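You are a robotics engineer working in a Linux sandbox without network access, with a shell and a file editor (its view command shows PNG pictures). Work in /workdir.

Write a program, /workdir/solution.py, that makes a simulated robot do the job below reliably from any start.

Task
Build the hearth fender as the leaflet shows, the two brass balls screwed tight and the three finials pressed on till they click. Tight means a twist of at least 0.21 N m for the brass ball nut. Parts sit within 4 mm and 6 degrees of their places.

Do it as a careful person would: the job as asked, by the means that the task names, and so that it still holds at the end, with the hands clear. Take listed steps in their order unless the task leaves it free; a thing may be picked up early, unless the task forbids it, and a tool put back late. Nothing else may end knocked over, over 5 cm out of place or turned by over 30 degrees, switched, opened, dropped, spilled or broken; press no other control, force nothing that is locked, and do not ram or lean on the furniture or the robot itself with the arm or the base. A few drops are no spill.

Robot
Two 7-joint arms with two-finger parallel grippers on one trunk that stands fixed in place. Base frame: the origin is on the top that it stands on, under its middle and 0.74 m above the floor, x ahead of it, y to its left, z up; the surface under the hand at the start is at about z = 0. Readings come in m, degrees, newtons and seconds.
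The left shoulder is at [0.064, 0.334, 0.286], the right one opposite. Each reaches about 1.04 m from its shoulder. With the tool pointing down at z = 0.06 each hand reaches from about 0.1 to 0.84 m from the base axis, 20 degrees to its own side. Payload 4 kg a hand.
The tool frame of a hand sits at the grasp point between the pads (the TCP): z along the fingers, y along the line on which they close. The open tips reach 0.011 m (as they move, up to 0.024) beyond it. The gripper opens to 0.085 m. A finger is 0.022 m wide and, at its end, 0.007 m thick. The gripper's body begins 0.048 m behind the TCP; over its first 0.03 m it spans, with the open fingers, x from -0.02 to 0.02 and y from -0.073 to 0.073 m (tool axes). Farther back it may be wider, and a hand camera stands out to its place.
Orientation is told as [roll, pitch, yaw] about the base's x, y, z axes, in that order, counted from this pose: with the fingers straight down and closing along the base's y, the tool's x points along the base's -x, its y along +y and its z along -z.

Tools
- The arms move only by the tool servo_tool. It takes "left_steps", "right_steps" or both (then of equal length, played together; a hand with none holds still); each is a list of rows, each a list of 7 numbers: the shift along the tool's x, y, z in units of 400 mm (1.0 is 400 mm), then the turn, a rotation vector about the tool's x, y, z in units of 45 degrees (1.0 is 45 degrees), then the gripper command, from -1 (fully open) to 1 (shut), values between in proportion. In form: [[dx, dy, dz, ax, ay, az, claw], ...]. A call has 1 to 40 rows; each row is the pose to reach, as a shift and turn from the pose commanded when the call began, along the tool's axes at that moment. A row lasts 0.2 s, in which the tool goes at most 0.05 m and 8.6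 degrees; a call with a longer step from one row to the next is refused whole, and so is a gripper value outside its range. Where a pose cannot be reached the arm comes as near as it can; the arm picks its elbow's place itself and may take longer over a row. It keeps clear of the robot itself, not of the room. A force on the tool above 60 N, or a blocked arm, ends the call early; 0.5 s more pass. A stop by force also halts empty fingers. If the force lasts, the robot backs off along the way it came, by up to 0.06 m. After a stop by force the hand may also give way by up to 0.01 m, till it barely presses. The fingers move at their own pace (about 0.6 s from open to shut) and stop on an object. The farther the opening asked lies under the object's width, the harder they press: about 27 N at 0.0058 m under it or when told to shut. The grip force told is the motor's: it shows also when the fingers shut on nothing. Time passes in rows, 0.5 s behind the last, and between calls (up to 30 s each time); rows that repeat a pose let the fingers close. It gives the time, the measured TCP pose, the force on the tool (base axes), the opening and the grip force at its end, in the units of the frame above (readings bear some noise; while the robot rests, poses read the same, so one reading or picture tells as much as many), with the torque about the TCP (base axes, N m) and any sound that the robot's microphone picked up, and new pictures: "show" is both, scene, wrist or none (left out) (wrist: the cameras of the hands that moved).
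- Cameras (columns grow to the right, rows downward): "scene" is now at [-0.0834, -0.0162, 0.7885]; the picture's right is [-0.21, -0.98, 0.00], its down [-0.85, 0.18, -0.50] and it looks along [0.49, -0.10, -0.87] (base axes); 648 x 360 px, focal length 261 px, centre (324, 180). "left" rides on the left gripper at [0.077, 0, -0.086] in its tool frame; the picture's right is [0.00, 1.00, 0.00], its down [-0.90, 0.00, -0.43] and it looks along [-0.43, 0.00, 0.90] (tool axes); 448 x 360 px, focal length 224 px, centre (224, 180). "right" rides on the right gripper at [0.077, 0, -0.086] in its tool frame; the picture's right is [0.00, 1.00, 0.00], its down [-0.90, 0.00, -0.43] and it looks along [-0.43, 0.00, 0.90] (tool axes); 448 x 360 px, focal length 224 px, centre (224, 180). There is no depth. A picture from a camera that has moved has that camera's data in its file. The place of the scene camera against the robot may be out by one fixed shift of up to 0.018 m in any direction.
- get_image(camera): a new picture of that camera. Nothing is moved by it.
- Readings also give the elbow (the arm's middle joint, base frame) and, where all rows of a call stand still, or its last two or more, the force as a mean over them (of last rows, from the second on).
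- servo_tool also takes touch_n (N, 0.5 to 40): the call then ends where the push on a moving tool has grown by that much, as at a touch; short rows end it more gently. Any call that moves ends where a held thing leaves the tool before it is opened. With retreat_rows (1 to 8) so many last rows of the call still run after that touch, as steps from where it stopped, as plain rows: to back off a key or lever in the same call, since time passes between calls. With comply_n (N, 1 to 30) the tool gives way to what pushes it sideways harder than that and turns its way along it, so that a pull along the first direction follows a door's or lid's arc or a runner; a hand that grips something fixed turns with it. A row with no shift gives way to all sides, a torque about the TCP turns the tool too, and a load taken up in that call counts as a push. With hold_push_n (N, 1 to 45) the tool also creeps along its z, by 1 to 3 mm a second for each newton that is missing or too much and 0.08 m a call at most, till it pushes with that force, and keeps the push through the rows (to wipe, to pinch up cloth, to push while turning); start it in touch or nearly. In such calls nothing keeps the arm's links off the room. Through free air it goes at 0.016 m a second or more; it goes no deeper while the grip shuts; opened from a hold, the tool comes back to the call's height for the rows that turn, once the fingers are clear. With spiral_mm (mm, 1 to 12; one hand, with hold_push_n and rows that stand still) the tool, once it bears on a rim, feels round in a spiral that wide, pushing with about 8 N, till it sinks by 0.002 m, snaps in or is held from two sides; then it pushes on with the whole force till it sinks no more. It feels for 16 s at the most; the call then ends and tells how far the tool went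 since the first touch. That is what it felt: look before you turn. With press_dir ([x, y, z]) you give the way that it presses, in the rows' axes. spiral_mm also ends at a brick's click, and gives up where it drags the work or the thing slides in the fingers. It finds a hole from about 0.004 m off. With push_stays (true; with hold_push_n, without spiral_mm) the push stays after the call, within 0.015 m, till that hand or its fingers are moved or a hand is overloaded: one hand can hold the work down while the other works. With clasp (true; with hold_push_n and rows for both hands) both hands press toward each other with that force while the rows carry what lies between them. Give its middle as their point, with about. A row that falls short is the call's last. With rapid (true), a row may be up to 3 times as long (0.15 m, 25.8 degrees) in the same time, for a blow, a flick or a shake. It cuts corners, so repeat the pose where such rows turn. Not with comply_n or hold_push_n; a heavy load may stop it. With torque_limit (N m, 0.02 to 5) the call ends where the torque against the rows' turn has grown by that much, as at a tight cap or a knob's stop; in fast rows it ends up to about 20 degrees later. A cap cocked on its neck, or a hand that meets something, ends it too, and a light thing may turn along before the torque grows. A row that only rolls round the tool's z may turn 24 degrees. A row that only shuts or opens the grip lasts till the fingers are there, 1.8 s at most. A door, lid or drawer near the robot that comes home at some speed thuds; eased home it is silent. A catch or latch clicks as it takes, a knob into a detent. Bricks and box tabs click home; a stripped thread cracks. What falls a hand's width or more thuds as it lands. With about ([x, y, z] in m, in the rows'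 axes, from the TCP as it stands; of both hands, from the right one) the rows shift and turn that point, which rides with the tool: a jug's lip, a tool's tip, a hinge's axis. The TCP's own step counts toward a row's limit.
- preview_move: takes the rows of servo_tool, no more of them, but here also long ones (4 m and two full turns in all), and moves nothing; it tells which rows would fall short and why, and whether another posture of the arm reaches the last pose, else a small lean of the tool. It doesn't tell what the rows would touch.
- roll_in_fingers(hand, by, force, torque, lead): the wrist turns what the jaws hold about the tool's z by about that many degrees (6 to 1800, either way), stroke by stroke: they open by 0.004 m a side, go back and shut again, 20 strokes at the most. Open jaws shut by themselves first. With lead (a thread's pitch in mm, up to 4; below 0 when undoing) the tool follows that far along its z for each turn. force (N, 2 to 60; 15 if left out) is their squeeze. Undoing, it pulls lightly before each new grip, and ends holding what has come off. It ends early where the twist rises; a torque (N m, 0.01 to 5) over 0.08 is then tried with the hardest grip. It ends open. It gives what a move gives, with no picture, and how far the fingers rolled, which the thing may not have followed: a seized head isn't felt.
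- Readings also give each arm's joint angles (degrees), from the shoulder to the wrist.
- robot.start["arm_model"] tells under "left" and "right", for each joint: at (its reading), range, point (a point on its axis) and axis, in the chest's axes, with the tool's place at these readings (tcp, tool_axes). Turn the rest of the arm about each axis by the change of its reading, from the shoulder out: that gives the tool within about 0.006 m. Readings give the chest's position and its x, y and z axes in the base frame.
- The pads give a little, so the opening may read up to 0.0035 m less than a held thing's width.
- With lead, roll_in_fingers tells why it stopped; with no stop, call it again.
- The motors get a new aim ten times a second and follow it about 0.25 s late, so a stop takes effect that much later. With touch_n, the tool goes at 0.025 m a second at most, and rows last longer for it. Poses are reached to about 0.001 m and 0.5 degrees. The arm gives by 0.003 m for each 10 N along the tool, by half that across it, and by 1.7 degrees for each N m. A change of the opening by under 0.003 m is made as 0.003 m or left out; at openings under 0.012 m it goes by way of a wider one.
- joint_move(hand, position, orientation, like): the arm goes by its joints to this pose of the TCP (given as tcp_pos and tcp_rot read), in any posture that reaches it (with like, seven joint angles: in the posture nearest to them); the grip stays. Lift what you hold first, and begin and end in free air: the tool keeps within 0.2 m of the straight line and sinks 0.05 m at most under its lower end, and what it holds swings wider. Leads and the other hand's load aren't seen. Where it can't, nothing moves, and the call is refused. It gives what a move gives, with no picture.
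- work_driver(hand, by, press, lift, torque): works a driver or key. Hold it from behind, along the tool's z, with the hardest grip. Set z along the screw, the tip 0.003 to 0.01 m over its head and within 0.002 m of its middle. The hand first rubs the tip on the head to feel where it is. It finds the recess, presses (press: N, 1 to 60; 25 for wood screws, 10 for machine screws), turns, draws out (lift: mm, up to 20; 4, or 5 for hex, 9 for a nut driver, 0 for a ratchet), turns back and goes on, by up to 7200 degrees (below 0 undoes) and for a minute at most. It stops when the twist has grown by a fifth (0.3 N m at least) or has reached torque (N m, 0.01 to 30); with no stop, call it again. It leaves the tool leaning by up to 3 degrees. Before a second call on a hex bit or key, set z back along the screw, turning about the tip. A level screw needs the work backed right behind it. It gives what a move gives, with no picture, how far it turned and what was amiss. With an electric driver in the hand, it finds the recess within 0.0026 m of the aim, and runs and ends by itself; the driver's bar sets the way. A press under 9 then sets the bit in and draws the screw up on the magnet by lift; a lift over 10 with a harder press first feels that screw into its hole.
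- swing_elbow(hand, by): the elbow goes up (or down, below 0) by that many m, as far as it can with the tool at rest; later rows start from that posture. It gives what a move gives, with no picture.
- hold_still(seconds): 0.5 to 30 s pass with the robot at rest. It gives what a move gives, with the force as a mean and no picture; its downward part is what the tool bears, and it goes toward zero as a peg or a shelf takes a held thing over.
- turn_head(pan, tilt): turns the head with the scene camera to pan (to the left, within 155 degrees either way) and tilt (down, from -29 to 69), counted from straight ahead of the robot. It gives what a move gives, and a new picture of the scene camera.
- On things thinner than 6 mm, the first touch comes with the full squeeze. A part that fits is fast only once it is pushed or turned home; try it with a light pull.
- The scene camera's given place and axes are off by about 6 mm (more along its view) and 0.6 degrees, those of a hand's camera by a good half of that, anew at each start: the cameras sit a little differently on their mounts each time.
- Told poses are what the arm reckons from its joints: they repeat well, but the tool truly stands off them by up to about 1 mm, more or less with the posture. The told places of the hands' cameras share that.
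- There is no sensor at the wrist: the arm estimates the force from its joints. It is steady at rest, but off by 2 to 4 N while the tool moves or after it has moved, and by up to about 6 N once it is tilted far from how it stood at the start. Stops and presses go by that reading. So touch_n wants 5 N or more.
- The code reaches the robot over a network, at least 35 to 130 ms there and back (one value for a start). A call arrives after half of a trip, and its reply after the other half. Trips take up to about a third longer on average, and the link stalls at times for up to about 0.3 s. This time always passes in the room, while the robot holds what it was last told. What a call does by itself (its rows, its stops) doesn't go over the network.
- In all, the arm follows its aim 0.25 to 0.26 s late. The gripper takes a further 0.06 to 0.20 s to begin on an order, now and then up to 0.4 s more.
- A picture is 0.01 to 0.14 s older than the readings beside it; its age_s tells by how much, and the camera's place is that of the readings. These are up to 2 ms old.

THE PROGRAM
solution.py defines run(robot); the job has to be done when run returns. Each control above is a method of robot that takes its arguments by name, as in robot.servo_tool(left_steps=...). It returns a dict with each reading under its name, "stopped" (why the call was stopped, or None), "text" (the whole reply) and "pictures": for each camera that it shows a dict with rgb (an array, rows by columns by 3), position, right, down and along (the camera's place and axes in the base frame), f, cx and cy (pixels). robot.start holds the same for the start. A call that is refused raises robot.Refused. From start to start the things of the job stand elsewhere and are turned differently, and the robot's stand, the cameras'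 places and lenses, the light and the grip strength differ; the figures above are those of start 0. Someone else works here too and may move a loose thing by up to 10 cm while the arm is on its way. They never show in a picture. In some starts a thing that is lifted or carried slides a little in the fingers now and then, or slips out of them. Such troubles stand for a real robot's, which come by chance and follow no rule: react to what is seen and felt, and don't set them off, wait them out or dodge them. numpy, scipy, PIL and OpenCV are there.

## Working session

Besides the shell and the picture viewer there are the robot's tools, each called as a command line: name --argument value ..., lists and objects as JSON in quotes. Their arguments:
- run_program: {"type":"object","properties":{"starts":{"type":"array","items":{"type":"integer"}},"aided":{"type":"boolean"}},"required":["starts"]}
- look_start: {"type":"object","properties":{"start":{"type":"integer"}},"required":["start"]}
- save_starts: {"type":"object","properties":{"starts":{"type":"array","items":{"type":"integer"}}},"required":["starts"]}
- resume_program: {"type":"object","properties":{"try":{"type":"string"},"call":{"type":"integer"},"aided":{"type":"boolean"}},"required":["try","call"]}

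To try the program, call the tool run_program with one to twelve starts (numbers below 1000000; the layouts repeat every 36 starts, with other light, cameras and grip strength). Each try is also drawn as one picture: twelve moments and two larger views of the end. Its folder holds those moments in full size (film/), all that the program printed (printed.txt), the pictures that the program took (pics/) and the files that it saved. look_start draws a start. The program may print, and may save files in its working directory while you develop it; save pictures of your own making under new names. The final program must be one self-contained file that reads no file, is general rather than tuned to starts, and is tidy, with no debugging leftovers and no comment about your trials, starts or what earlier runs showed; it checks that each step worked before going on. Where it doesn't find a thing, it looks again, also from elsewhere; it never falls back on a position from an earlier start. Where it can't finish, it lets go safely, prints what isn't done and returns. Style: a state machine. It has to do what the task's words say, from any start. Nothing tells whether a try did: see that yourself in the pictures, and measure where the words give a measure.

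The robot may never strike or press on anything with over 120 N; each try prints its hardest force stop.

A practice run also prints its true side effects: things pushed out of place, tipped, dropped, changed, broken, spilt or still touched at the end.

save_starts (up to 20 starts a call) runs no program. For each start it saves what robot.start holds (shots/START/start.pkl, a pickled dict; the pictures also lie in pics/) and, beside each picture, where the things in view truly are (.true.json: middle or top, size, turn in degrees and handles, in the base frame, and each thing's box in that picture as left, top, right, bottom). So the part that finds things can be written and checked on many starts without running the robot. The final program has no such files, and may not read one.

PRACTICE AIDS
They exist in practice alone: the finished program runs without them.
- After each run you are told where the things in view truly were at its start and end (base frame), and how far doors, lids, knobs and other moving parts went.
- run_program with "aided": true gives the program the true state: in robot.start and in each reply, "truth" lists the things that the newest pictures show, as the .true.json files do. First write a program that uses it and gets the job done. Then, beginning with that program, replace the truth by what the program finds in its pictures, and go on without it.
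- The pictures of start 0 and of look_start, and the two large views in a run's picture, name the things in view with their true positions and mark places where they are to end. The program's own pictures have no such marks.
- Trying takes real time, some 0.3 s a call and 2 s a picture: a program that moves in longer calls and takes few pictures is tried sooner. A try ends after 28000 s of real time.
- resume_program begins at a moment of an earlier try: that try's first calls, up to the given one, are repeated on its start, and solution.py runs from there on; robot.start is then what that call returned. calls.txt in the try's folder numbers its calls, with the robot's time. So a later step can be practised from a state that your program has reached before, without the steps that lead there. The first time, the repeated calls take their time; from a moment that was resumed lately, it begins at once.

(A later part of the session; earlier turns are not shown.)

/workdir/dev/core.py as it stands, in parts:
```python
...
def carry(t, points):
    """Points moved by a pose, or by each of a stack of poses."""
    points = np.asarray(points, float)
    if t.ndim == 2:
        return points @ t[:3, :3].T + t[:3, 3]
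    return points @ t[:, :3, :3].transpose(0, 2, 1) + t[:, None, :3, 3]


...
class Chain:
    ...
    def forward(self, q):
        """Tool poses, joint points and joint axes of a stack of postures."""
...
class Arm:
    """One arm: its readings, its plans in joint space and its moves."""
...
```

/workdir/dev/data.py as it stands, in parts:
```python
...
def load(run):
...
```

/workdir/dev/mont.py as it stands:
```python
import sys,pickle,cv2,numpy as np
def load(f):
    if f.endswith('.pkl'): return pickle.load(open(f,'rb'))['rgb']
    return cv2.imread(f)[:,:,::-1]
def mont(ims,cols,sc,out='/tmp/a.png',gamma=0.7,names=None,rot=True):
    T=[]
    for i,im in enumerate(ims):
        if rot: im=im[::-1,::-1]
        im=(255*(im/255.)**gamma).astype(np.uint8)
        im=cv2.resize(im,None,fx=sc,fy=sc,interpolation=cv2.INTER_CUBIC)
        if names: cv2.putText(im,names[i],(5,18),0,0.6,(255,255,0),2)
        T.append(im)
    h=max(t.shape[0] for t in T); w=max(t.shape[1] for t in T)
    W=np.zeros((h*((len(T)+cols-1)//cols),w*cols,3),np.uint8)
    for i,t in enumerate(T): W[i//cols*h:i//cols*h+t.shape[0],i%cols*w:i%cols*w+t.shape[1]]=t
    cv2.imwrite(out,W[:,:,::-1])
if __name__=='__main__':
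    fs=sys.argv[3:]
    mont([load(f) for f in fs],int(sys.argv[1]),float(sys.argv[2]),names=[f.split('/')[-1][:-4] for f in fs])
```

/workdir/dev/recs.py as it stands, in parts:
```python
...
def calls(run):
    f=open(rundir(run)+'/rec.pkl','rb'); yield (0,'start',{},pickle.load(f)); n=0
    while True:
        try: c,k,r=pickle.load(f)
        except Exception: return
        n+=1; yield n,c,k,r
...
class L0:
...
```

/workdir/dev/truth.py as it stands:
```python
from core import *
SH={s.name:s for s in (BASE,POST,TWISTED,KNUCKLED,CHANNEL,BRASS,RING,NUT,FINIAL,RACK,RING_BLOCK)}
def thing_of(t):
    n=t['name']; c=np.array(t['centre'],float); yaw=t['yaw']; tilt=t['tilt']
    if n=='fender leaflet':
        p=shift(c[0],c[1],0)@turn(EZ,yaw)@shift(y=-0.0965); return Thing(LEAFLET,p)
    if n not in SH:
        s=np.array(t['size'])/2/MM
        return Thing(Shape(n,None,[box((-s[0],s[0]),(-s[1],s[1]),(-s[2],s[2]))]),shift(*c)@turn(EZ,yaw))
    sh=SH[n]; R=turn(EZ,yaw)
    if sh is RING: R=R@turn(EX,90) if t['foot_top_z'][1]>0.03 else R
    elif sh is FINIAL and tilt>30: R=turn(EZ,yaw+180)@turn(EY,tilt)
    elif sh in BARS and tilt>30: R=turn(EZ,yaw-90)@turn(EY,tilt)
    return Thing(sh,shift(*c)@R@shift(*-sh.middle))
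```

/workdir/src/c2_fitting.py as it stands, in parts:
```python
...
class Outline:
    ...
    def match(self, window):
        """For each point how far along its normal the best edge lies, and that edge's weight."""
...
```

```bash
cd /workdir && cat > /tmp/w/dur.py <<'E'
import sys; sys.path[:0]=['/workdir/dev']
from recs import *
rows=[]
for run in ['016_start42','016_start64','016_start57','016_start66','016_start41']:
    last=None; pc=None
    for n,c,k,r in calls(run):
        if isinstance(r,str): continue
        if c=='joint_move':
            s=k['hand']; d=np.array(r[s+'_joint angles'])-last[s+'_joint angles']
            dist=np.linalg.norm(np.array(r[s+'_tcp_pos'])-last[s+'_tcp_pos'])
            rows.append((r['time']-last['time'],dist,pc=='joint_move',n,int(run[-2:]),np.abs(np.array(r[s+'_joint angles'])-k['like']).max(),*np.abs(d)))
        if 'left_tcp_pos' in r: last={a:b for a,b in r.items() if a!='pictures'}
        pc=c
rows=np.array(rows,float); np.save('/tmp/w/dur.npy',rows)
import matplotlib; matplotlib.use('Agg')
E
python3 /tmp/w/dur.py 2>&1 | tail -1; python3 - <<'E'
import numpy as np
r=np.load('/tmp/w/dur.npy'); a=r[r[:,2]>0]; print(len(r),len(a))
m=a[:,6:].max(1); X=np.c_[np.ones(len(a)),m]; c=np.linalg.lstsq(X,a[:,0],rcond=None)[0]; res=a[:,0]-X@c; print(c,res.std())
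np.set_printoptions(precision=2,suppress=True,linewidth=150)
for i in np.argsort(-abs(res))[:12]: print(round(res[i],2),a[i])
print('like err',np.percentile(r[:,5],[50,90,99,100]))
for i in np.argsort(-r[:,5])[:6]: print(r[i])
E
```

```text
ModuleNotFoundError: No module named 'matplotlib'
1122 313
[0.67191282 0.05177317] 0.22133416395252425
1.69 [  6.2    0.39   1.   782.    64.     0.42   5.5   20.9    5.2   66.8   35.    24.3   74.2 ]
1.48 [  4.1    0.42   1.   511.    66.     8.61  37.7   19.8   23.5   22.4   15.4   17.5   10.6 ]
0.83 [ 6.6   0.58  1.   39.   64.    2.33 28.1  12.6  39.9  55.1   9.6  30.4  98.4 ]
0.75 [  3.5    0.16   1.   493.    66.     3.9   14.1   15.5    3.3   18.9    0.     3.5   40.2 ]
0.69 [  4.2    0.38   1.   559.    41.     0.46  54.9    9.    39.9   31.9   17.9    3.7   32.1 ]
0.64 [  4.6    0.81   1.   554.    42.     0.24  43.6   63.6   11.8   22.4    0.3    6.1   46.7 ]
0.63 [ 4.2   0.76  1.   52.   66.    1.41 54.4  56.   10.3  19.4   0.3   3.4  34.  ]
0.63 [  3.5    0.27   1.   545.    57.     0.54  22.5   42.4    3.    11.4   42.5    9.2   41.7 ]
0.58 [  4.5    0.8    1.   494.    41.     0.22  35.4   62.8   12.    24.1    1.4    7.    50.2 ]
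0.56 [  3.5    0.14   1.   784.    64.     0.61   7.1   21.3    2.5    6.9   28.5   10.2   43.8 ]
0.51 [  3.7    0.69   1.   711.    57.     2.21  34.7   48.7   13.8    3.     2.8   16.8    6.1 ]
-0.49 [  2.7   0.4   1.  560.   57.    0.3  48.6  23.8   2.3  17.8  31.6  33.   17.6]
like err [ 1.27  4.14 12.45 22.6 ]
[  4.1    0.26   0.   117.    66.    22.6   28.1    8.3   23.1    8.8   22.1   15.9   65.3 ]
[  3.     0.21   0.   785.    41.    21.17  17.9    3.8   20.8    3.8    4.     6.6   37.5 ]
[  3.8    0.25   1.   253.    41.    21.14  27.4    6.3   18.9   63.2   61.4   40.8    0.4 ]
[  3.5    0.24   1.   131.    42.    20.07  23.9    6.    20.    21.1    0.3   14.9   54.1 ]
[  2.     0.09   0.   165.    41.    17.19  14.3    5.9   12.8   20.4   21.    17.2    5.  ]
[  3.4    0.3    0.   200.    57.    17.01  39.    11.    16.9    5.8   21.8   14.6   14.3 ]
```

```bash
cd /workdir && sed -n 962,999p runs/016_start42/log.txt | cut -c1-170; cat runs/016_start42/printed.txt | tail -5
```

```text
  #694 servo r t1402 [0.3174, -0.0559, 0.3085] [-0.2, 0.7, -130.7] F [-0.6, 0.2, -0.9] g 0.0473 {'touch_n': 15} 
PRINT Step 7: a brass ball nut is in place
== choose cpu 96 real 2701
  move brass ball nut [0.352, -0.165, 0.015] z[-0.07, 0.94, 0.34] 0.98 right to [0.45, 0.05, 0.0] cost 4.4 grip [-0.015, -0.002, 0.032] lean 28 open 0.055
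== approach cpu 98 real 2704
  #695 servo r t1405 [0.3174, -0.0559, 0.3085] [-0.2, 0.7, -130.7] F [-0.6, 0.2, -0.9] g 0.0552  
  #696 joint r t1408 [0.359, -0.3297, 0.6036] [0.0, 18.2, 179.8] F [1.5, 0.0, -0.7] g 0.0552  
  #697 joint r t1415 [0.3639, -0.1254, 0.095] [15.6, 23.4, 106.1] F [2.2, -2.2, -0.1] g 0.0552  
  #698 servo r t1416 [0.3644, -0.1256, 0.0961] [15.2, 23.8, 105.5] F [1.5, -1.7, -0.7] g 0.0552  
  #700 pic right
!! SETBACK the brass ball nut is not where it was
  pre brass ball nut [0.352, -0.165, 0.015] z[-0.07, 0.94, 0.34] 0.98 support 0.23 like [0.66, 0.04] moved [0.0, 0.0, 0.0] [0.0, 0.0, 0.0]  
PRINT Setback: the brass ball nut is not where it was
== recover cpu 99 real 2723
  #701 servo r t1418 [0.3644, -0.1255, 0.0961] [15.2, 23.8, 105.5] F [1.4, -1.8, -0.7] g 0.0652  
  #702 servo r t1421 [0.3735, -0.1012, 0.1491] [15.0, 23.2, 105.8] F [0.7, -4.8, -0.6] g 0.0647 {'touch_n': 15} 
== look_again cpu 99 real 2731
  #703 servo r t1423 [0.3734, -0.101, 0.1496] [14.9, 23.0, 105.9] F [0.6, 0.6, 0.3] g 0.0851  
  #704 joint r t1426 [0.3645, -0.1907, 0.2489] [0.0, -18.6, 90.2] F [0.4, 1.1, -0.2] g 0.0851  
  #705 pic right
  #706 joint r t1431 [0.4197, -0.0931, 0.2484] [0.1, -18.3, -150.1] F [0.5, -0.8, 1.0] g 0.0851  
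  #707 pic right
  #708 joint r t1434 [0.2561, -0.16, 0.3225] [9.4, -21.3, -82.4] F [0.9, -0.9, 1.1] g 0.0851  
  #709 joint r t1436 [0.2422, -0.1259, 0.2237] [0.2, -33.7, -0.3] F [-0.1, -0.5, -0.3] g 0.0851  
  #710 pic right
    fender base [0.325, 0.066, 0.023] z[0.0, 0.0, 1.0] 0.82
    leaflet [0.645, 0.07, 0.132] z[0.0, 0.0, 1.0] 0.85
    leaflet [0.425, 0.896, 0.132] z[-0.0, 0.0, 1.0] 0.28
    bar block [0.396, 0.376, 0.02] z[-0.0, -0.0, 1.0] 0.82
    ring block [0.268, -0.234, 0.008] z[-0.0, 0.0, 1.0] 0.95
    brass ball nut [0.351, -0.156, 0.015] z[-0.19, -0.92, 0.34] 0.74
    bud finial [0.208, -0.033, 0.012] z[-0.97, -0.25, 0.02] 0.97
    bud finial [0.366, -0.45, 0.012] z[-0.97, 0.22, 0.02] 0.99
    bud finial [0.204, -0.16, 0.012] z[0.41, -0.91, 0.02] 0.99
    clutter 45979 cams ['[-0.9, 2.5, -1.0] [0.0, -0.0, -0.4]', '[4.4, -0.2, -3.2] [-0.3, 0.2, 0.1]']
== choose cpu 101 real 2757
  move brass ball nut [0.351, -0.156, 0.015] z[-0.19, -0.92, 0.34] 0.74 left to [0.45, 0.05, 0.0] cost 3.3 grip [-0.009, -0.0, 0.029] lean 25 open 0.055
== approach cpu 104 real 2760
placed 16 setbacks 6 cpu 125 real 5022 calls 937 mem 392
```

```bash
cd /workdir && grep -n " joint .*stopped" runs/*/log.txt | cut -c1-150; cat > /tmp/w/mid.py <<'E'
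import sys; sys.path[:0]=['/workdir/dev']
from recs import *
np.set_printoptions(precision=2,suppress=True,linewidth=150)
import subprocess
for l in subprocess.getoutput('grep -n " joint .*stopped" /workdir/runs/*/log.txt').split('\n'):
    run=l.split('/')[3]; n0=int(l.split('#')[1].split()[0])
    try:
        for n,c,k,r in calls(run):
            if isinstance(r,str): continue
            if n==n0: break
            if 'left_tcp_pos' in r: last=r
    except FileNotFoundError: continue
    if c!='joint_move': print('?',run,n0,c); continue
    s=k['hand']; q0=np.array(last[s+'_joint angles']); q=np.array(r[s+'_joint angles']); g=np.array(k['like'])
    p0=np.array(last[s+'_tcp_pos']); p=np.array(r[s+'_tcp_pos']); pg=np.array(k['position'])
    print(run,n0,'span',g-q0,'share',(q-q0)/(g-q0)); print('    pos span',pg-p0,'share',(p-p0)/(pg-p0),'dt',r['time']-last['time'])
E
python3 /tmp/w/mid.py
```

```text
runs/015_start1/log.txt:916:  #568 joint l t1360 [0.1951, -0.1868, 0.0814] [-0.3, -1.1, -166.3] F [1.4, -1.1, -1.3] g 0.0  stopped (left hand): the he
runs/015_start12/log.txt:79:  #79 joint l t213 [0.7396, 0.4516, 0.1967] [-4.4, 5.8, 128.6] F [-2.5, 1.9, 0.2] g 0.0851  stops so far: 1, the hardest a
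runs/015_start12/log.txt:220:  #147 joint l t340 [0.7358, 0.3203, 0.1422] [4.3, -4.3, -100.7] F [-0.6, -0.7, 0.0] g 0.0355  stops so far: 2, the harde
runs/015_start12/log.txt:227:  #151 joint l t348 [0.7258, 0.2914, 0.2101] [-0.1, -13.9, -87.1] F [-10.1, 3.8, 1.9] g 0.084  stops so far: 3, the harde
runs/015_start12/log.txt:232:  #153 joint l t351 [0.7253, 0.284, 0.2265] [-1.8, -15.1, -81.3] F [-2.9, -4.0, 0.2] g 0.084  stops so far: 4, the hardes
runs/015_start12/log.txt:237:  #155 joint l t355 [0.7273, 0.2601, 0.2507] [-6.9, -19.7, -64.8] F [1.5, 0.9, -1.1] g 0.0851  stops so far: 5, the harde
runs/015_start12/log.txt:242:  #157 joint l t359 [0.7176, 0.3034, 0.2731] [-4.5, -21.7, -48.1] F [1.6, -9.1, 0.1] g 0.0832  stops so far: 6, the harde
runs/015_start12/log.txt:283:  #170 joint l t397 [0.7351, 0.4776, 0.1743] [6.6, 47.9, -86.2] F [-4.1, 0.8, -0.8] g 0.0355  stops so far: 7, the hardes
runs/015_start12/log.txt:292:  #176 joint l t415 [0.725, 0.4724, 0.2267] [1.6, 30.4, -84.3] F [-15.4, -3.3, 2.4] g 0.0829  the left forearm leant on s
runs/015_start12/log.txt:300:  #181 joint l t426 [0.7246, 0.4709, 0.2253] [1.9, 29.6, -82.6] F [-11.0, 2.6, 0.2] g 0.0832  the left forearm leant on s
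runs/015_start8/log.txt:697:  #505 joint r t1127 [0.4846, -0.0422, 0.4327] [8.4, -31.7, 71.4] F [0.4, -2.6, 0.2] g 0.0846  the right upper arm leant o
runs/016_start53/log.txt:410:  #280 joint l t612 [0.1635, -0.046, 0.1185] [-0.1, -12.2, 101.3] F [0.0, -1.4, 1.2] g 0.0  stopped (left hand): the held
runs/016_start68/log.txt:378:  #265 joint r t572 [0.2406, 0.0674, 0.2441] [0.4, 1.1, -89.9] F [-0.5, 1.0, 1.1] g 0.0  heard: thud / stopped (right han
015_start1 568 span [ -7.24 -20.72  -1.01  45.39   1.2  -24.08  61.75] share [0.23 0.21 0.4  0.21 0.33 0.2  0.21]
    pos span [-0.01  0.23  0.  ] share [-0.47  0.19  2.73] dt 1.8999999999998636
015_start12 79 span [ 16.77  13.23   2.2  -22.36  21.68  16.23  46.4 ] share [-0.02  0.21 -1.46  0.34  0.21  0.26  0.47]
    pos span [ 0.03 -0.06 -0.02] share [ 0.55 -0.1  -0.51] dt 2.1999999999999886
015_start12 147 span [-28.71  52.72  -1.71 -69.59  16.42  12.13  -7.87] share [0.74 0.77 1.52 0.74 0.9  0.17 0.76]
    pos span [ 0.36  0.31 -0.18] share [0.95 0.65 0.74] dt 3.5
015_start12 151 span [-18.25  -1.87   0.29  -2.7  -13.73   3.11 -22.27] share [ 0.05 -0.8   8.33  1.48  0.81  1.51  0.5 ]
    pos span [-0.01  0.14  0.05] share [ 0.29 -0.2   0.24] dt 1.6999999999999886
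015_start12 153 span [-16.15  -2.37  -1.21   0.9   -0.93  -1.69 -10.77] share [-0.11 -0.46 -2.23 -3.68  1.19 -1.78  0.52]
    pos span [-0.    0.18  0.03] share [ 0.13 -0.02  0.16] dt 1.6999999999999886
015_start12 155 span [-13.26 -17.62  -6.32  33.73   9.69 -30.64 -34.  ] share [-0.06  0.14  0.19  0.11 -0.07  0.12  0.43]
    pos span [-0.03  0.16  0.01] share [-0.11 -0.11  1.25] dt 1.8999999999999773
015_start12 157 span [-13.06 -14.52  -4.42  30.53  11.59 -27.94 -18.9 ] share [0.27 0.71 0.7  0.63 0.37 0.58 0.51]
    pos span [-0.03  0.18 -0.02] share [ 0.28  0.25 -0.45] dt 1.8999999999999773
015_start12 170 span [  1.76  41.8   -1.6  -12.35  26.07 -13.66 -55.57] share [ 2.33  0.61 -0.31 -0.32  0.91  1.33  1.04]
    pos span [ 0.12  0.07 -0.33] share [0.84 0.68 0.68] dt 3.1000000000000227
015_start12 176 span [ 29.72  23.32   1.49 -37.    39.12  31.76  60.58] share [0.92 0.72 1.47 0.69 0.96 0.86 0.91]
    pos span [ 0.06 -0.13 -0.03] share [0.57 0.81 0.69] dt 4.099999999999966
015_start12 181 span [ 28.92  23.52  -0.41 -37.3   40.72  31.76  59.58] share [ 0.93  0.74 -5.9   0.72  0.89  0.88  0.9 ]
    pos span [ 0.06 -0.13 -0.03] share [0.56 0.82 0.73] dt 4.100000000000023
015_start8 505 span [ 28.07  63.99  71.48 -53.66 -20.   -26.45  19.  ] share [0.59 0.57 0.58 0.58 0.56 0.55 0.56]
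    pos span [ 0.62  0.02 -0.06] share [ 0.56  4.28 -1.59] dt 6.5
016_start53 280 span [-36.99 -42.3    0.4  -46.4   -0.9   55.8    0.  ] share [ 0.06  0.08  0.75  0.08 -0.11  0.07  -inf]
    pos span [0.15 0.17 0.52] share [ 0.15 -0.1   0.07] dt 1.6999999999999318
016_start68 265 span [-13.52 -21.72   0.64   1.44  -1.16  20.17   9.06] share [ 0.98  0.96 -0.47  1.38  1.03  0.87  0.94]
    pos span [ 0.08 -0.11  0.17] share [0.95 0.89 0.95] dt 2.0/tmp/w/mid.py:16: RuntimeWarning: divide by zero encountered in divide
  print(run,n0,'span',g-q0,'share',(q-q0)/(g-q0)); print('    pos span',pg-p0,'share',(p-p0)/(pg-p0),'dt',r['time']-last['time'])
```

```bash
cd /workdir && cat > /tmp/w/dev.py <<'E'
import sys; sys.path[:0]=['/workdir/dev']
from recs import *
np.set_printoptions(precision=3,suppress=True,linewidth=150)
rows=[]
pts=np.array([(0,0,0.02),(0,0.07,-0.07),(0,-0.07,-0.07),(0.1,0,-0.1),(0,0,-0.28)])
for run in ['016_start42','016_start64','016_start57','016_start66','016_start41']:
    last=None
    for n,c,k,r in calls(run):
        if isinstance(r,str): continue
        if n==0: link=L0(r); arms={s:Arm(link,s) for s in('left','right')}
        if c=='joint_move':
            s=k['hand']; q0=np.radians(last[s+'_joint angles']); q1=np.radians(r[s+'_joint angles']); g=np.radians(k['like']); t=np.linspace(0,1,11)[:,None]
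            A,pa,_=arms[s].chain.forward(q0+t*(q1-q0)); B,pb,_=arms[s].chain.forward(q0+t*(g-q0))
            rows.append((np.linalg.norm(carry(A,pts)-carry(B,pts),axis=-1).max(),np.linalg.norm(pa[:,3]-pb[:,3],axis=-1).max(),np.degrees(abs(g-q0).max()),np.degrees(abs(g-q1).max()),n,int(run[-2:]),*np.degrees(g)))
        if 'left_tcp_pos' in r: last={a:b for a,b in r.items() if a!='pictures'}
rows=np.array(rows); print(np.percentile(rows[:,0],[50,90,99,100]),np.percentile(rows[:,1],[50,90,99,100]))
for i in np.argsort(-rows[:,0])[:6]: print(rows[i])
E
python3 /tmp/w/dev.py; grep -c REFUSED runs/016*/log.txt; grep -h REFUSED runs/016*/log.txt | cut -c1-260 | sed 's/#[0-9]*//' | sort | uniq -c | sort -rn | head -5
```

```text
[0.001 0.003 0.005 0.013] [0.002 0.005 0.011 0.024]
[   0.013    0.015   70.911   10.66   625.      57.      90.46    -2.392    0.154  103.859    9.944   84.468 -121.811]
[  0.007   0.009  53.418  16.518 147.     57.     82.418  -0.702   0.122 108.98   46.795  75.826  78.183]
[  0.007   0.005  46.171   8.614 511.     66.     47.471  -0.123  20.414  82.195 -14.501  78.078 -10.756]
[  0.007   0.008 146.122   3.758 600.     66.     78.749  18.459  -0.142 111.683  30.825  20.462 134.922]
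[  0.006   0.004  51.953   4.685 573.     41.    -10.757  46.312 -43.708 116.494   8.815   5.947  49.276]
[  0.006   0.005  53.235   4.271 698.     57.     88.971  -6.735   0.177 107.729  11.717  78.99  -91.068]
runs/016_start41/log.txt:0
runs/016_start42/log.txt:0
runs/016_start45/log.txt:2
runs/016_start49/log.txt:0
runs/016_start53/log.txt:0
runs/016_start57/log.txt:0
runs/016_start59/log.txt:0
runs/016_start64/log.txt:2
runs/016_start65/log.txt:0
runs/016_start66/log.txt:0
runs/016_start68/log.txt:1
runs/016_start69/log.txt:0
      5    joint_move REFUSED it found no way there; nothing moved
```

```bash
cd /workdir && for r in runs/015_start* runs/016_start*; do echo "$r: $(grep -h 'SETBACK' $r/log.txt | sed 's/!! SETBACK the //' | grep -v 'collared post is not\|twisted bar is not' | cut -c1-40 | uniq -c | awk '{$1=$1};1' | tr '\n' ';' | cut -c1-330)"; done
```

```text
runs/015_start0: 1 hand does not come clear;
runs/015_start1: 1 channel rail has slipped out;1 left arm was stopped on its way: stopped;1 bud finial is not where it was;1 bud finial has slipped out;
runs/015_start10: 
runs/015_start11: 
runs/015_start12: 9 left arm was stopped on its way: stopped;
runs/015_start2: 1 left arm finds no way up;
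runs/015_start3: 1 hand does not come clear;
runs/015_start4: 
runs/015_start7: 1 fingers did not shut on the brass ball n;1 bud finial is not where it was;1 hand does not come clear;
runs/015_start8: 1 collared post does not go in;1 right arm was stopped on its way: stoppe;
runs/016_start41: 1 channel rail is not where it was;1 brass ball nut is not where it was;1 brass ball nut has slipped out;
runs/016_start42: 1 brass rail does not go in;1 brass ball nut is not where it was;1 brass ball nut does not go in;1 brass ball nut has slipped out;1 hand does not come clear;
runs/016_start45: 1 forged ring does not sit in its place;
runs/016_start49: 
runs/016_start53: 1 left arm was stopped on its way: stopped;1 channel rail does not go in;1 channel rail has slipped out;
runs/016_start57: 1 brass ball nut is not where it was;1 bud finial has slipped out;
runs/016_start59: 
runs/016_start64: 1 brass ball nut has slipped out;2 brass ball nut is not where it was;1 brass ball nut has slipped out;
runs/016_start65: 
runs/016_start66: 1 bud finial is not where it was;1 bud finial has slipped out;1 bud finial does not go in;1 bud finial is not where it was;1 fingers did not shut on the bud finial;1 bud finial is not where it was;5 fingers did not shut on the bud finial;2 bud finial is not where it was;1 fingers did not shut on the bud finial;1 bud finial is no
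runs/016_start68: 1 right arm was stopped on its way: stoppe;1 channel rail has slipped out;
runs/016_start69: 
```

```bash
cd /workdir && grep -h "^  pre " runs/016_start*/log.txt | python3 -c "
import sys,re,collections,numpy as np
D=collections.defaultdict(list)
for l in sys.stdin:
    m=re.match(r'  pre (.*?) \[(.*?)\] z\[(.*?)\] (\S+) support (\S+) like \[(\S+), (\S+)\] moved \[(.*?)\] \[(.*?)\]',l)
    z=float(m[3].split(',')[2]); mv=np.array(eval(m[8])); 
    D[m[1]+(' up' if z>0.9 else '')].append((float(m[5]),float(m[6]),np.linalg.norm(mv)))
for k,v in D.items():
    v=np.array(v); print(k,len(v),'support',np.percentile(v[:,0],[0,10,50]).round(2),'fill',np.percentile(v[:,1],[0,10,50]).round(2),'moved',np.percentile(v[:,2],[50,90,100]).round(1))
"; cat src/c2_fitting.py | sed -n 120,228p
```

```text
collared post up 46 support [0.22 0.42 0.68] fill [0.   0.   0.52] moved [0.4 2.  3.3]
knuckled bar 9 support [0.69 0.7  0.75] fill [0.95 0.97 0.98] moved [1.7 3.9 5.3]
twisted bar up 50 support [0.16 0.39 0.61] fill [0.27 0.3  0.38] moved [0.  1.7 4.2]
channel rail up 12 support [0.31 0.74 0.79] fill [0.91 0.99 1.  ] moved [1.5 2.3 3.3]
forged ring 24 support [0.74 0.76 0.81] fill [0.85 0.9  0.95] moved [1.2 2.5 3.1]
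brass rail up 7 support [0.8  0.81 0.84] fill [0.98 0.98 0.99] moved [0.9 2.5 2.5]
brass ball nut up 17 support [0.15 0.27 0.58] fill [0.   0.86 0.92] moved [0.6 2.  2.9]
brass ball nut 8 support [0.23 0.35 0.57] fill [0.66 0.79 0.9 ] moved [0.5 2.5 3.1]
bud finial 27 support [0.11 0.14 0.52] fill [0.   0.59 0.93] moved [1.9 3.9 5.3]
knuckled bar up 5 support [0.69 0.72 0.77] fill [0.51 0.58 0.69] moved [0.4 1.8 2.4]
        push = push @ picture.pose[:3, :3].T @ frame[:3, :3]
        return np.hstack([push, np.cross(carry(inverse(frame), points), push)])


def nudge(step):
    return pose(Rotation.from_rotvec(step[3:]).as_matrix(), step[:3])


def unspun(at, like):
    """The pose of a round part, turned about its own axis to be as near as can be to another pose."""
    return aimed(at[:3, 2], like[:3, 0] + np.cross(np.cross(like[:3, 2], at[:3, 2]), like[:3, 0]), at[:3, 3])


def adjust(things, pictures, play, slop, others=(), frame=None, cameras=()):
    """Move some things as one body, and the given cameras, till the edges in the pictures agree.

    play is the freedom in the frame; slop is how far off the edges are looked for.
    """
    frame = shift(*np.mean([t.middle for t in things], 0)) if frame is None else frame
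    starts, errors = [t.pose for t in things], [c.error for c in cameras]
    screens = [Obstacles([o for o in (*things, *others) if o is not t]) for t in things]
    spread_ = np.concatenate([play] + [CAMERA_PLAY] * len(cameras))
    state, normal = np.zeros(len(spread_)), np.diag(spread_ ** -2.0)
    for stage in (1, 0.5, 0.25, 0):
        outlines = [Outline(t, p, s) for p in pictures for t, s in zip(things, screens)]
        for _ in range(3):
            normal, gradient = np.diag(spread_ ** -2.0), -state / spread_ ** 2
            for outline in (o for o in outlines if len(o.points)):
                picture = outline.picture
                scale = picture.focal / np.linalg.norm(outline.thing.middle - picture.eye)
                window = max(1.1, stage * slop * scale)
                miss, weight = outline.match(window)
                weight = weight / (1 + (miss / (0.6 * window)) ** 2) / (0.5 + 0.2 * window) ** 2
                slopes = np.hstack([outline.slopes(frame @ shift(*state[:3]))]
                                   + [-outline.slopes(picture.pose) * (c is picture.camera) for c in cameras])
                # Each solid may look a little fatter or thinner than it is; that tells nothing of its distance.
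                rims = outline.rims * weight[:, None]
                pulls = slopes.T @ rims / (rims.sum(0) + (BLUR ** 2 + (SHAPE_ERROR * scale) ** 2) ** -1)
                normal += slopes.T @ (weight[:, None] * slopes) - pulls @ rims.T @ slopes
                gradient += slopes.T @ (weight * miss) - pulls @ rims.T @ miss
            state = state + np.linalg.solve(normal, gradient)
            for thing, start in zip(things, starts):
                thing.pose = frame @ nudge(state[:6]) @ inverse(frame) @ start
            for k, (camera, error) in enumerate(zip(cameras, errors)):
                camera.error = error @ nudge(state[6 * k + 6:6 * k + 12])
            for picture in pictures:
                picture.develop()
    if len(things) == 1 and things[0].shape in ROUND:
        things[0].pose = unspun(things[0].pose, starts[0])


def agreement(thing, pictures, others=()):
    """The share of a thing's outline that the pictures bear out, and how many whole outlines they hold."""
    others = [o for o in others if o is not thing]
    screens, good, seen = Obstacles(others), 0.0, 0.0
    for picture in pictures:
        outline = Outline(thing, picture, screens)
        if outline.outer.sum() < 6:
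            continue
        points = carry(thing.pose, outline.points)
        scale = max(1.0, 0.8 * MM * picture.focal / np.linalg.norm(thing.middle - picture.eye))
        strength, inner, outer = outline.profiles(np.linspace(-1, 1, 5) * scale)
        beyond = picture.project(points) + 2 * scale * outline.normals
        alike = [o for o in others if o.shape.tone == thing.shape.tone]
        blind = (lookup(picture.silhouette(alike, 1), beyond) > 0.5) | ~picture.shows(beyond)
        if thing.shape.tone == "iron":
            blind |= lookup(picture.over_bench, beyond) < 0.5
        parted = ramp((inner - outer).max(1), 0.15, 0.55)
        edged = ramp(strength.max(1), 0.08, 0.2) * inner.max(1)
        weight = np.where(blind, 0.2, 1) * outline.outer * outline.in_sight / outline.outer.sum()
        good += np.sum(weight * np.where(blind, edged, parted))
        seen += weight.sum()
    return good / (seen + 0.02), seen


def support(things, picture, others=()):
    """How well edges in a picture lie under the things' edges, from 0 to 1."""
    outlines = [Outline(t, picture, Obstacles([o for o in (*things, *others) if o is not t])) for t in things]
    matches = [outline.match(1.1) for outline in outlines if len(outline.points)]
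    worth = np.concatenate([np.zeros(0)] + [ramp(weight, 0, 0.08) / (1 + miss ** 2) for miss, weight in matches])
    return worth.sum() / (len(worth) + 10)


def telling(thing, picture, others):
    """The pixels whose tone tells whether the thing is there."""
    alike = picture.silhouette([o for o in others if o.shape.tone == thing.shape.tone], 2)
    before = picture.silhouette([o for o in others if o.top > thing.top], 1)
    return picture.clear * (1 - alike) * (1 - before) * (picture.over_bench if thing.shape.tone == "iron" else 1)


def gain(thing, pictures, others):
    """By how many pixels the thing's tone outweighs all others in its silhouette."""
    return sum(np.vdot(2 * p.tones[thing.shape.tone] - 1, p.silhouette([thing]) * telling(thing, p, others))
               for p in pictures)


def pixel_sums(thing, picture, others):
    """Sums of the thing's tone and of pixels, within its silhouette and in a band around it."""
    tone, usable, body = picture.tones[thing.shape.tone], telling(thing, picture, others), picture.silhouette([thing])
    width = int(9 * MM * picture.focal / np.linalg.norm(thing.middle - picture.eye))
    inner, band = grown(body, -1) * usable, (grown(body, 2 + width) - grown(body, 1)) * usable
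    return np.array([np.vdot(tone, inner), inner.sum(), np.vdot(tone, band), band.sum()])


def likeness(thing, pictures, others=()):
    """How far the thing's tone fills its silhouette and keeps out of its surroundings."""
    others = [o for o in others if o is not thing]
    filled, inner, spilt, band = sum(pixel_sums(thing, p, others) for p in pictures) + np.array([0, 10, 0, 10])
    return filled / inner, spilt / band
```

```bash
cd /workdir && sed -n 62,135p src/b1_shapes.py; sed -n 1,235p src/c3_search.py
```

```text
    def __init__(self, name, tone, solids, holes=(), pits=()):
        self.name, self.tone = name, tone
        self.solids, self.holes, self.pits = list(solids), list(holes), list(pits)
        self.vertices = np.vstack([s.vertices for s in self.solids])
        self.middle = (self.vertices.min(0) + self.vertices.max(0)) / 2
        self.spheres = np.vstack([s.spheres() for s in self.solids])

    def distance(self, points):
        outside = np.min([s.distance(points) for s in self.solids], 0)
        for hole in self.holes:
            outside = np.maximum(outside, -hole.distance(points * (1, 1, 0) + hole.frame[2, 3] * EZ).clip(None, 3 * MM))
        return outside


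PLACES = (-120, -60, 0, 60, 120)        # mm along the base, where the bars stand
RACK_PLACES = (-96, -48, 0, 48, 96)
BASE_TOP, SOCKET_FLOOR, RACK_TOP, RACK_FLOOR = 46 * MM, 16 * MM, 40 * MM, 8 * MM
COLLAR, SHOULDER, BAR_LENGTH = 118 * MM, 174 * MM, 197 * MM      # above a bar's foot
RAIL_THICKNESS, RING_RADIUS, BALL_MIDDLE, BUD_BELLY = 8 * MM, 23.3 * MM, 20 * MM, 18 * MM


def squares(places, low, high, half):
    return [box((x - half, x + half), (-half, half), (low, high)) for x in places]


def make_base():
    solids = [box((-145, 145), (-16, 16), (12, 46))]
    for x in (-90, 90):
        solids.append(box((x - 10, x + 10), (-59, 59), (0, 10)))
        solids += [strut((x - 10, y, 10), (x + 10, y, 10), 10) for y in (-59, 59)]
    return Shape("fender base", "iron", solids, pits=squares(PLACES, 16, 44.2, 6.5))


SHANK = Solid([(0, 5), (1, 6), (173, 6)])
PIN = lathe([(173, 4), (191.5, 4), (197, 2)])
BASE = make_base()
POST = Shape("collared post", "iron", [SHANK, Solid([(106, 11), (118, 11)]),
                                       lathe([(173, 4), (194.5, 4), (196, 2.8)])])
TWISTED = Shape("twisted bar", "iron", [SHANK, lathe([(42, 7.3), (104, 7.3)]), PIN])
KNUCKLED = Shape("knuckled bar", "iron", [
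    SHANK, PIN, lathe([(64, 9), (71, 14.7), (79, 14.7), (86, 9)]),
    lathe([(57, 7), (59, 10.3), (62, 10.3)]), lathe([(88, 10.3), (91, 10.3), (93, 7)])])
CHANNEL = Shape("channel rail", "iron",
                [box((-140, 140), (-13, 13), (0, 8)), box((-140, 140), (9, 13), (8, 12)),
                 box((-140, 140), (-13, -9), (8, 12))], holes=squares(PLACES, 0, 8, 7.2))
BRASS = Shape("brass rail", "brass", [box((-140, 140), (-12, 12), (0, 8))],
              holes=[lathe([(0, 4.6), (8, 4.6)], shift(x * MM)) for x in PLACES])
RING = Shape("forged ring", "iron", [lathe([(-6, 23.3), (6, 23.3)])],
             holes=[lathe([(-6, 19.3), (6, 19.3)])])
NUT = Shape("brass ball nut", "brass", [
    lathe([(0, 8.5), (7, 8.5)]),
    lathe([(6, 8.5), (12, 13.3), (17, 15.3), (23, 15.3), (29, 12.5), (33, 8), (35, 3)])])
FINIAL = Shape("bud finial", "iron", [
    lathe([(0, 9), (7, 9)]), lathe([(6, 8.8), (12, 11.4), (17, 12), (24, 10.6)]),
    lathe([(24, 10.6), (32, 7.3), (42, 1.8)])])
RACK = Shape("bar block", "wood", [box((-120, 120), (-40, 40), (0, 40))])
RING_BLOCK = Shape("ring block", "wood", [box((-112, 112), (-25, 25), (0, 16))])
LEAFLET = Shape("leaflet", "iron", [strut((0, 1, 1), (0, 152, 264), 1, 210), box((-210, 210), (0, 193), (0, 1))])
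BARS, RAILS, ROUND = (POST, TWISTED, KNUCKLED), (CHANNEL, BRASS), (RING, NUT, FINIAL)
FIXTURES = {BASE: 1, LEAFLET: 2, RACK: 1, RING_BLOCK: 1}
PARTS = {CHANNEL: 1, BRASS: 1, KNUCKLED: 1, POST: 2, TWISTED: 2, NUT: 2, RING: 4, FINIAL: 3}

FULL_GAP = 0.0853
MAST = Shape("mast", None, [lathe([(0, 48), (50, 48)]), box((-90, 60), (-30, 30), (50, 115)),
                            strut((-15, 0, 110), (-160, 0, 700), 19)])
HEAD = Shape("head", None, [box((-250, -50), (-100, 100), (700, 860))])


def tip_reach(gap):
    """How far the finger tips reach beyond the TCP."""
    return (np.sqrt(57.15 ** 2 - (gap / MM / 2 - 5.9) ** 2) - 32.95) * MM


# ----------------------------------------------------------------------------- searching the bench

CELL = 3 * MM
SURE = 0.55         # the score from which a part counts as found
LEVELS = np.array([4, 12, 22, 34, 43, 56, 76, 100, 128, 160, 190]) * MM


def plan_view(picture, image, corner, size, height, cell=CELL):
    """An image of the picture as it falls on a grid at this height; rows go with y, columns with x."""
    plane = np.column_stack([cell * EX, cell * EY, np.append(corner, height) - picture.eye])
    lens = np.array([[picture.focal, 0, picture.centre[0]], [0, picture.focal, picture.centre[1]], [0, 0, 1]])
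    return cv2.warpPerspective(image, lens @ picture.pose[:3, :3].T @ plane, tuple(map(int, size)),
                               flags=cv2.INTER_LINEAR | cv2.WARP_INVERSE_MAP)


def steepness(picture):
    """For each pixel the sine of its ray's dip; zero where the robot is in the way."""
    rows, columns = picture.clear.shape
    uv = np.stack(np.meshgrid(np.arange(columns), np.arange(rows)), -1)
    return np.float32((-unit(picture.rays(uv))[..., 2]).clip(0, None) * picture.clear)


class Bench:
    """The bench top: a rectangle under the robot that is warmer in hue than the floor and the walls."""
    LENGTH, WIDTH, STEP = 2.075, 0.82, 0.008

    def __init__(self, pictures):
        places, slopes = (np.vstack(rows) for rows in zip(*map(self.edges, pictures)))
        across = max((heading(degrees) for degrees in np.arange(0, 180, 0.4)),
                     key=lambda way: self.borders(places, slopes, way, self.WIDTH)[0])
        self.axes = np.array([np.cross(across, EZ), across])
        sides = self.borders(places, slopes, across, self.WIDTH)[1]
        inside = np.abs(places @ across[:2] - sides.mean()) < self.WIDTH / 2
        ends = self.borders(places[inside], slopes[inside], self.axes[0], self.LENGTH)[1]
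        self.low, self.high = np.column_stack([ends, sides])
        frame = aimed(EZ, self.axes[0])
        bounds = np.column_stack([self.low + 0.02, self.high - 0.02]) / MM
        self.top = Thing(Shape("bench", "bench", [box(*bounds, (-20, 0))]), frame)
        wall = Shape("wall with window", None, [box((-1600, 1600), (45, 400), (-700, 1600)),
                                                box((200 - self.LENGTH / 2 / MM, self.LENGTH / 2 / MM - 200),
                                                    (-8, 400), (90, 1600))])
        self.walls = [Thing(wall, frame @ shift(ends.mean(), side) @ turn(EZ, 180 * (side < 0)))
                      for side in sides if abs(side) > 0.2]

    def edges(self, picture):
        """Places at the bench's height where the hue changes, and toward where it gets warmer."""
        corner, size = np.array([-0.5, -1.8]), (300, 450)
        logs = np.log(cv2.GaussianBlur(np.float32(picture.rgb), (0, 0), 1) + 4)
        warmth, seen = (plan_view(picture, image, corner, size, 0, self.STEP)
                        for image in (logs[..., 0] - logs[..., 2], np.float32(steepness(picture) > 0.38)))
        slopes = np.dstack(np.gradient(cv2.GaussianBlur(warmth, (0, 0), 1))[::-1])
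        strength = np.linalg.norm(slopes, axis=-1)
        rows, columns = np.nonzero((grown(seen, -4) > 0.99) & (strength > 0.008))
        return corner + self.STEP * np.column_stack([columns, rows]), (slopes / (strength[..., None] + 0.03))[rows, columns]

    def borders(self, places, slopes, way, span):
        """The best pair of edges across a way, span apart and on both sides of the robot; first its score."""
        count = int(2.2 / self.STEP)
        bins = np.round(places @ way[:2] / self.STEP).astype(int).clip(-count, count) + count
        weights = slopes @ way[:2] * (unit(slopes) @ way[:2]) ** 6
        profile = ndimage.gaussian_filter1d(np.bincount(bins, weights, 2 * count + 1), 1)
        low, high = np.arange(-count, 0)[:, None], np.arange(1, count + 1)
        scores = np.sqrt(profile[low + count].clip(2, None)) + np.sqrt((-profile[high + count]).clip(2, None))
        scores -= ((high - low) * self.STEP / span - 1) ** 2 / 0.025 ** 2
        row, column = np.unravel_index(scores.argmax(), scores.shape)
        return scores.max(), self.STEP * np.array([low[row, 0], high[column]])

    def contains(self, points, margin=0.0):
        places = points @ self.axes.T
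        return ((places > self.low + margin) & (places < self.high - margin)).all(-1)

    def keep_wall_behind(self, leaflet):
        """Till a leaflet shows where the wall is, one is taken to be on each side that is not the robot's."""
        self.walls = [min(self.walls, key=lambda wall: abs(carry(inverse(wall.pose), leaflet.middle)[1]))]


def rested(shape, rotation, rise=0.0):
    """The pose in which a shape, turned so, touches the bench with its middle over the origin."""
    at = rotation @ shift(*-shape.middle)
    return shift(z=rise - carry(at, shape.vertices)[:, 2].min()) @ at


def rests(shape):
    """The poses in which a shape stays on the bench."""
    tilts = {RING: (90, 0), NUT: (0, 70), FINIAL: (89, 0), POST: (0, 87.3), TWISTED: (0, 90), KNUCKLED: (95.2, 0)}
    return [rested(shape, turn(EY, tilt)) for tilt in tilts.get(shape, [0])]


def nearest_rest(thing):
    """The resting pose that is nearest to a thing's own, and how far its farthest corner is from there."""
    shape, axis, options = thing.shape, thing.pose[:3, 2], []
    for rest in rests(shape):
        tilt = angle(rest[:3, 2], EZ if axis[2] >= 0 or shape not in (RING, BRASS) else -EZ)
        at = (shift(*thing.middle[:2], carry(rest, shape.middle)[2])
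              @ turn(np.cross(EZ, axis) + 1e-9 * EX, tilt - angle(axis, EZ)) @ shift(*-thing.middle) @ thing.pose)
        options.append((at, np.linalg.norm(carry(at - thing.pose, shape.vertices), axis=1).max()))
    return min(options, key=lambda option: option[1])


def odd_rests(shape):
    """Poses of a shape that lies on other things, or has fallen."""
    long_ = shape in BARS + RAILS
    lying = turn(EY, 0 if shape in RAILS else 90)
    poses = [rested(shape, turn(EY, tilt) @ lying, rise * MM)
             for tilt in ((0, 14, -14, 30, -30) if long_ else (0, 25, -25)) for rise in (0, 12, 26, 42)]
    return poses + [rested(shape, turn(EX, roll)) for roll in (90, 180) if shape in RAILS]


def scattered(points, count):
    """So many of the points, spread evenly."""
    chosen, gaps = [], np.full(len(points), np.inf)
    for _ in range(min(count, len(points))):
        chosen.append(gaps.argmax())
        gaps = np.minimum(gaps, np.linalg.norm(points - points[chosen[-1]], axis=1))
    return points[chosen]


def stencil(shape, rest):
    """Points of the search levels that lie in a resting shape, and points close around it."""
    if shape is LEAFLET:
        shape = Shape("foot", None, [box((-210, 210), (0, 193), (0, 8))])
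    corners = carry(rest, shape.vertices)
    low, high = corners.min(0), corners.max(0)
    step = max(1.5 * MM, np.sqrt(np.prod((high - low)[:2])) / 50)
    levels = LEVELS[(LEVELS > low[2]) & (LEVELS < high[2])]
    levels = levels if len(levels) else LEVELS[[np.abs(LEVELS - (low[2] + high[2]) / 2).argmin()]]
    grid = np.stack(np.meshgrid(*(np.arange(a - 0.012, b + 0.012, step) for a, b in zip(low[:2], high[:2])), levels), -1)
    grid = grid.reshape(-1, 3)
    depth = shape.distance(carry(inverse(rest), grid))
    return scattered(grid[depth < depth.min().clip(-3 * MM, None) + 1.8 * MM], 150), scattered(grid[np.abs(depth - 6 * MM) < 3 * MM], 150)


class Field:
    """How much each place over a part of the bench has a tone that no known thing accounts for."""

    def __init__(self, tone, pictures, known, bench, low, high):
        self.corner = np.asarray(low[:2]) - 0.15
        size = ((np.asarray(high[:2]) + 0.15 - self.corner) / CELL).astype(int)
        sums = np.zeros((len(LEVELS), size[1], size[0], 2), np.float32)
        for picture in pictures:
            weight = ramp(steepness(picture), 0.35, 1) ** 2 / np.float32(picture.eye[2]) * picture.over_bench
            weight *= 1 - picture.silhouette([t for t in known if t.shape.tone == tone], 2)
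            image = np.dstack([picture.tones[tone] * weight, weight])
            for level, height in enumerate(LEVELS[LEVELS < picture.eye[2] - 0.05]):
                sums[level] += plan_view(picture, image, self.corner, size, height)
        self.values = (sums[..., 0] + 0.08) / (sums[..., 1] + 0.3)
        places = self.corner + CELL * np.stack(np.meshgrid(*map(np.arange, size)), -1)
        self.wanted = ((places > low[:2]) & (places < high[:2])).all(-1)
        self.wanted &= bench.contains(np.dstack([places, 0 * places[..., :1]]))

    def means(self, points, cells, yaws):
        """For each cell and yaw the tone's mean over the points, turned by that yaw and put on that cell."""
        field = self.values
        turned = np.round(points @ spins(EZ, yaws).transpose(0, 2, 1) / CELL).astype(np.int32)
        levels = np.abs(points[:, 2:] - LEVELS).argmin(1)
        offsets = (levels * field.shape[1] + turned[..., 1]) * field.shape[2] + turned[..., 0]
        return np.stack([field.take(cells[:, None] + row, mode="clip").mean(1) for row in offsets], 1)

    def proposals(self, shape, rest, count):
        """The likeliest poses of a resting shape, each with its score."""
        inside, outside = stencil(shape, rest)
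        anchor = inside[np.linalg.norm(inside - inside.mean(0), axis=1).argmin()]
        inside, outside = inside - anchor * (1, 1, 0), outside - anchor * (1, 1, 0)
        radius = np.linalg.norm(inside[:, :2], axis=1).max()
        notch = min(2.5 * CELL / radius, 0.5)
        likely = (self.values[np.abs(LEVELS - anchor[2]).argmin()] > 0.4) & self.wanted
        likely &= ndimage.distance_transform_cdt(likely) * CELL < radius + 0.01
        likely[::2, ::2] = likely[1::2, 1::2] = False
        cells, yaws, width = np.flatnonzero(likely), np.arange(0, 2 * np.pi, notch), likely.shape[1]

        def scores(points, cells, yaws):
            return (self.means(inside[:points], cells, yaws)
                    - self.means(outside[:points], cells, yaws))

        cells = cells[np.argsort(-scores(14, cells, yaws).max(1))[:1500]]
        table, found = scores(60, cells, yaws), []
        around = (np.arange(-3, 4)[:, None] * width + np.arange(-3, 4)).ravel()
        while len(found) < count and table.size and table.max() > 0.12:
            row, column = np.unravel_index(table.argmax(), table.shape)
            near, fine = cells[row] + around, yaws[column] + np.linspace(-notch, notch, 5)
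            close = scores(150, near, fine)
            k, j = np.unravel_index(close.argmax(), close.shape)
            place = self.corner + CELL * np.array([near[k] % width, near[k] // width])
            found.append((close.max(), shift(*place) @ turn(EZ, np.degrees(fine[j])) @ shift(*-anchor[:2]) @ rest))
            gaps = np.hypot(cells % width - cells[row] % width, cells // width - cells[row] // width) * CELL
            table[gaps < max(0.012, 0.35 * radius)] = 0
        return found


def best_views(thing, pictures, count):
    """The pictures that show the most of a thing from nearest."""
    corners = carry(thing.pose, thing.shape.vertices)
    worth = [p.shows(p.project(corners)).mean() ** 2 / np.linalg.norm(thing.middle - p.eye) for p in pictures]
    return [pictures[k] for k in np.argsort(worth)[::-1][:count] if worth[k] > 0.15]


def overlaps(thing, others):
    """Whether a good part of a thing would lie in another one."""
    core = carry(thing.pose, filling(thing.shape))
    return any(np.mean(o.shape.distance(carry(inverse(o.pose), core)) < MM) > 0.25 for o in others
               if np.linalg.norm(o.middle - thing.middle) < 0.3)


@functools.cache
def filling(shape):
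    spheres = shape.spheres[shape.spheres[:, 3] > 0]
    points = (spheres[:, None, :3] + 0.7 * spheres[:, None, 3:] * np.vstack([np.eye(3), -np.eye(3)])).reshape(-1, 3)
    return scattered(points[shape.distance(points) < 0], 40)


def judge(thing, pictures, known):
    """How well the pictures bear a thing out, from 0 to 1."""
    outline, seen = agreement(thing, pictures, known)
    filled, spilt = likeness(thing, pictures, known)
    return outline * min(1, 0.6 + seen / 2) * ramp(filled - 2 * spilt, -0.4, 0.8)


def lookalikes(thing):
    """The thing's pose, and the one turned end for end where that is easily taken for it."""
    axis = thing.pose[:3, 2]
    if thing.shape is RING or abs(axis[2]) > 0.7 and thing.shape is not LEAFLET:
        return [thing.pose]
    pivot = EZ - axis[2] * axis * (thing.shape in BARS and abs(axis[2]) > 0.12)
    return [thing.pose, shift(*thing.middle) @ turn(pivot, 180) @ shift(*-thing.middle) @ thing.pose]


def gap(thing, others):
    """The free room around a thing."""
    spheres = thing.shape.spheres
    return Obstacles(others).clearance(carry(thing.pose[None], spheres[:, :3]), spheres[:, 3])[0]


def examine(thing, views, known, slop=7 * MM):
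    """Fit and score a thing. A part is taken to rest on the bench unless another pose is clearly better."""
    shape, others, ways = thing.shape, [t for t in known if t is not thing], []
```

```bash
cd /workdir && sed -n 233,300p src/c3_search.py
```

```text
def examine(thing, views, known, slop=7 * MM):
    """Fit and score a thing. A part is taken to rest on the bench unless another pose is clearly better."""
    shape, others, ways = thing.shape, [t for t in known if t is not thing], []

    def fitted(start, play):
        fit = Thing(shape, start)
        adjust([fit], views, play, slop, others)
        fit.score = judge(fit, views, others)
        return fit

    for start in lookalikes(thing) if views else ():
        rest, distance = nearest_rest(Thing(shape, start))
        fits = [fitted(rest, ON_BENCH)] if distance < 12 * MM or shape not in PARTS else []
        if shape in PARTS and (not fits or 0.1 < fits[0].score < 0.93 or distance > MM):
            fits.append(fitted(start, ANY_WAY))
            fits[-1].score -= 0.03 if gap(fits[-1], others) < 6 * MM else 0.15
            rest, distance = nearest_rest(fits[-1])
            if distance < 8 * MM:
                fits.append(fitted(rest, ON_BENCH))
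        ways.append(max(fits, key=lambda fit: fit.score))
    ways = [way for way in ways if way.score >= max(w.score for w in ways) - 0.15 * (shape in BARS)]
    best = max(ways, key=lambda way: gain(way, views, others)) if len(ways) > 1 else next(iter(ways), None)
    thing.score, thing.pose = (best.score, best.pose) if best else (0, thing.pose)
    if shape in BARS and thing.score > SURE / 2:
        evidence = kind_evidence(thing, views, others)
        thing.score -= 0.3 * ramp(max(evidence.values()) - evidence[shape], 0, 0.03)
    return thing.score


def discover(shape, count, field, pictures, known, doubt):
    """Up to so many things of this shape that are not yet known, the surest first."""
    tried, found = [], []

    def accept(score):
        for thing in sorted(tried, key=lambda t: -t.score):
            if thing.score > score and len(found) < count and not overlaps(thing, known + found):
                found.append(thing)

    for poses in (rests, odd_rests)[:1 + (shape in PARTS)]:
        if len(found) < count:
            proposals = [(contrast - doubt(Thing(shape, at)), Thing(shape, at))
                         for rest in poses(shape) for contrast, at in field.proposals(shape, rest, 2 * count + 6)]
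            things = (thing for _, thing in sorted(proposals, key=lambda p: -p[0]) if not overlaps(thing, known + found))
            for thing in itertools.islice(things, 3 * count + 8):
                examine(thing, best_views(thing, pictures, 5), known + found)
                thing.score -= doubt(thing)
                tried.append(thing)
                accept(0.88)
                if len(found) == count:
                    break
            accept(0.72)
    accept(SURE if shape in PARTS else SURE / 2)
    return found


def kind_evidence(bar, pictures, others):
    """For each kind of bar, how much better than a twisted one it explains the pictures of this bar."""
    sums = {shape: sum(pixel_sums(Thing(shape, bar.pose), p, others) for p in pictures) for shape in BARS}
    filled, inner, spilt, band = sums[TWISTED] + (0, 10, 0, 10)
    limit = 0.55 * filled / inner + 0.45 * spilt / band
    return {shape: (s[0] - sums[TWISTED][0] - limit * (s[1] - sums[TWISTED][1])) / inner for shape, s in sums.items()}


def kind_of(thing, pictures, others):
    """The thing's shape, unless it is a bar that is clearly of another kind."""
    evidence = kind_evidence(thing, pictures, others) if thing.shape in BARS else {thing.shape: 0}
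    return max(evidence, key=lambda shape: evidence[shape] + 0.02 * (shape is thing.shape))
```

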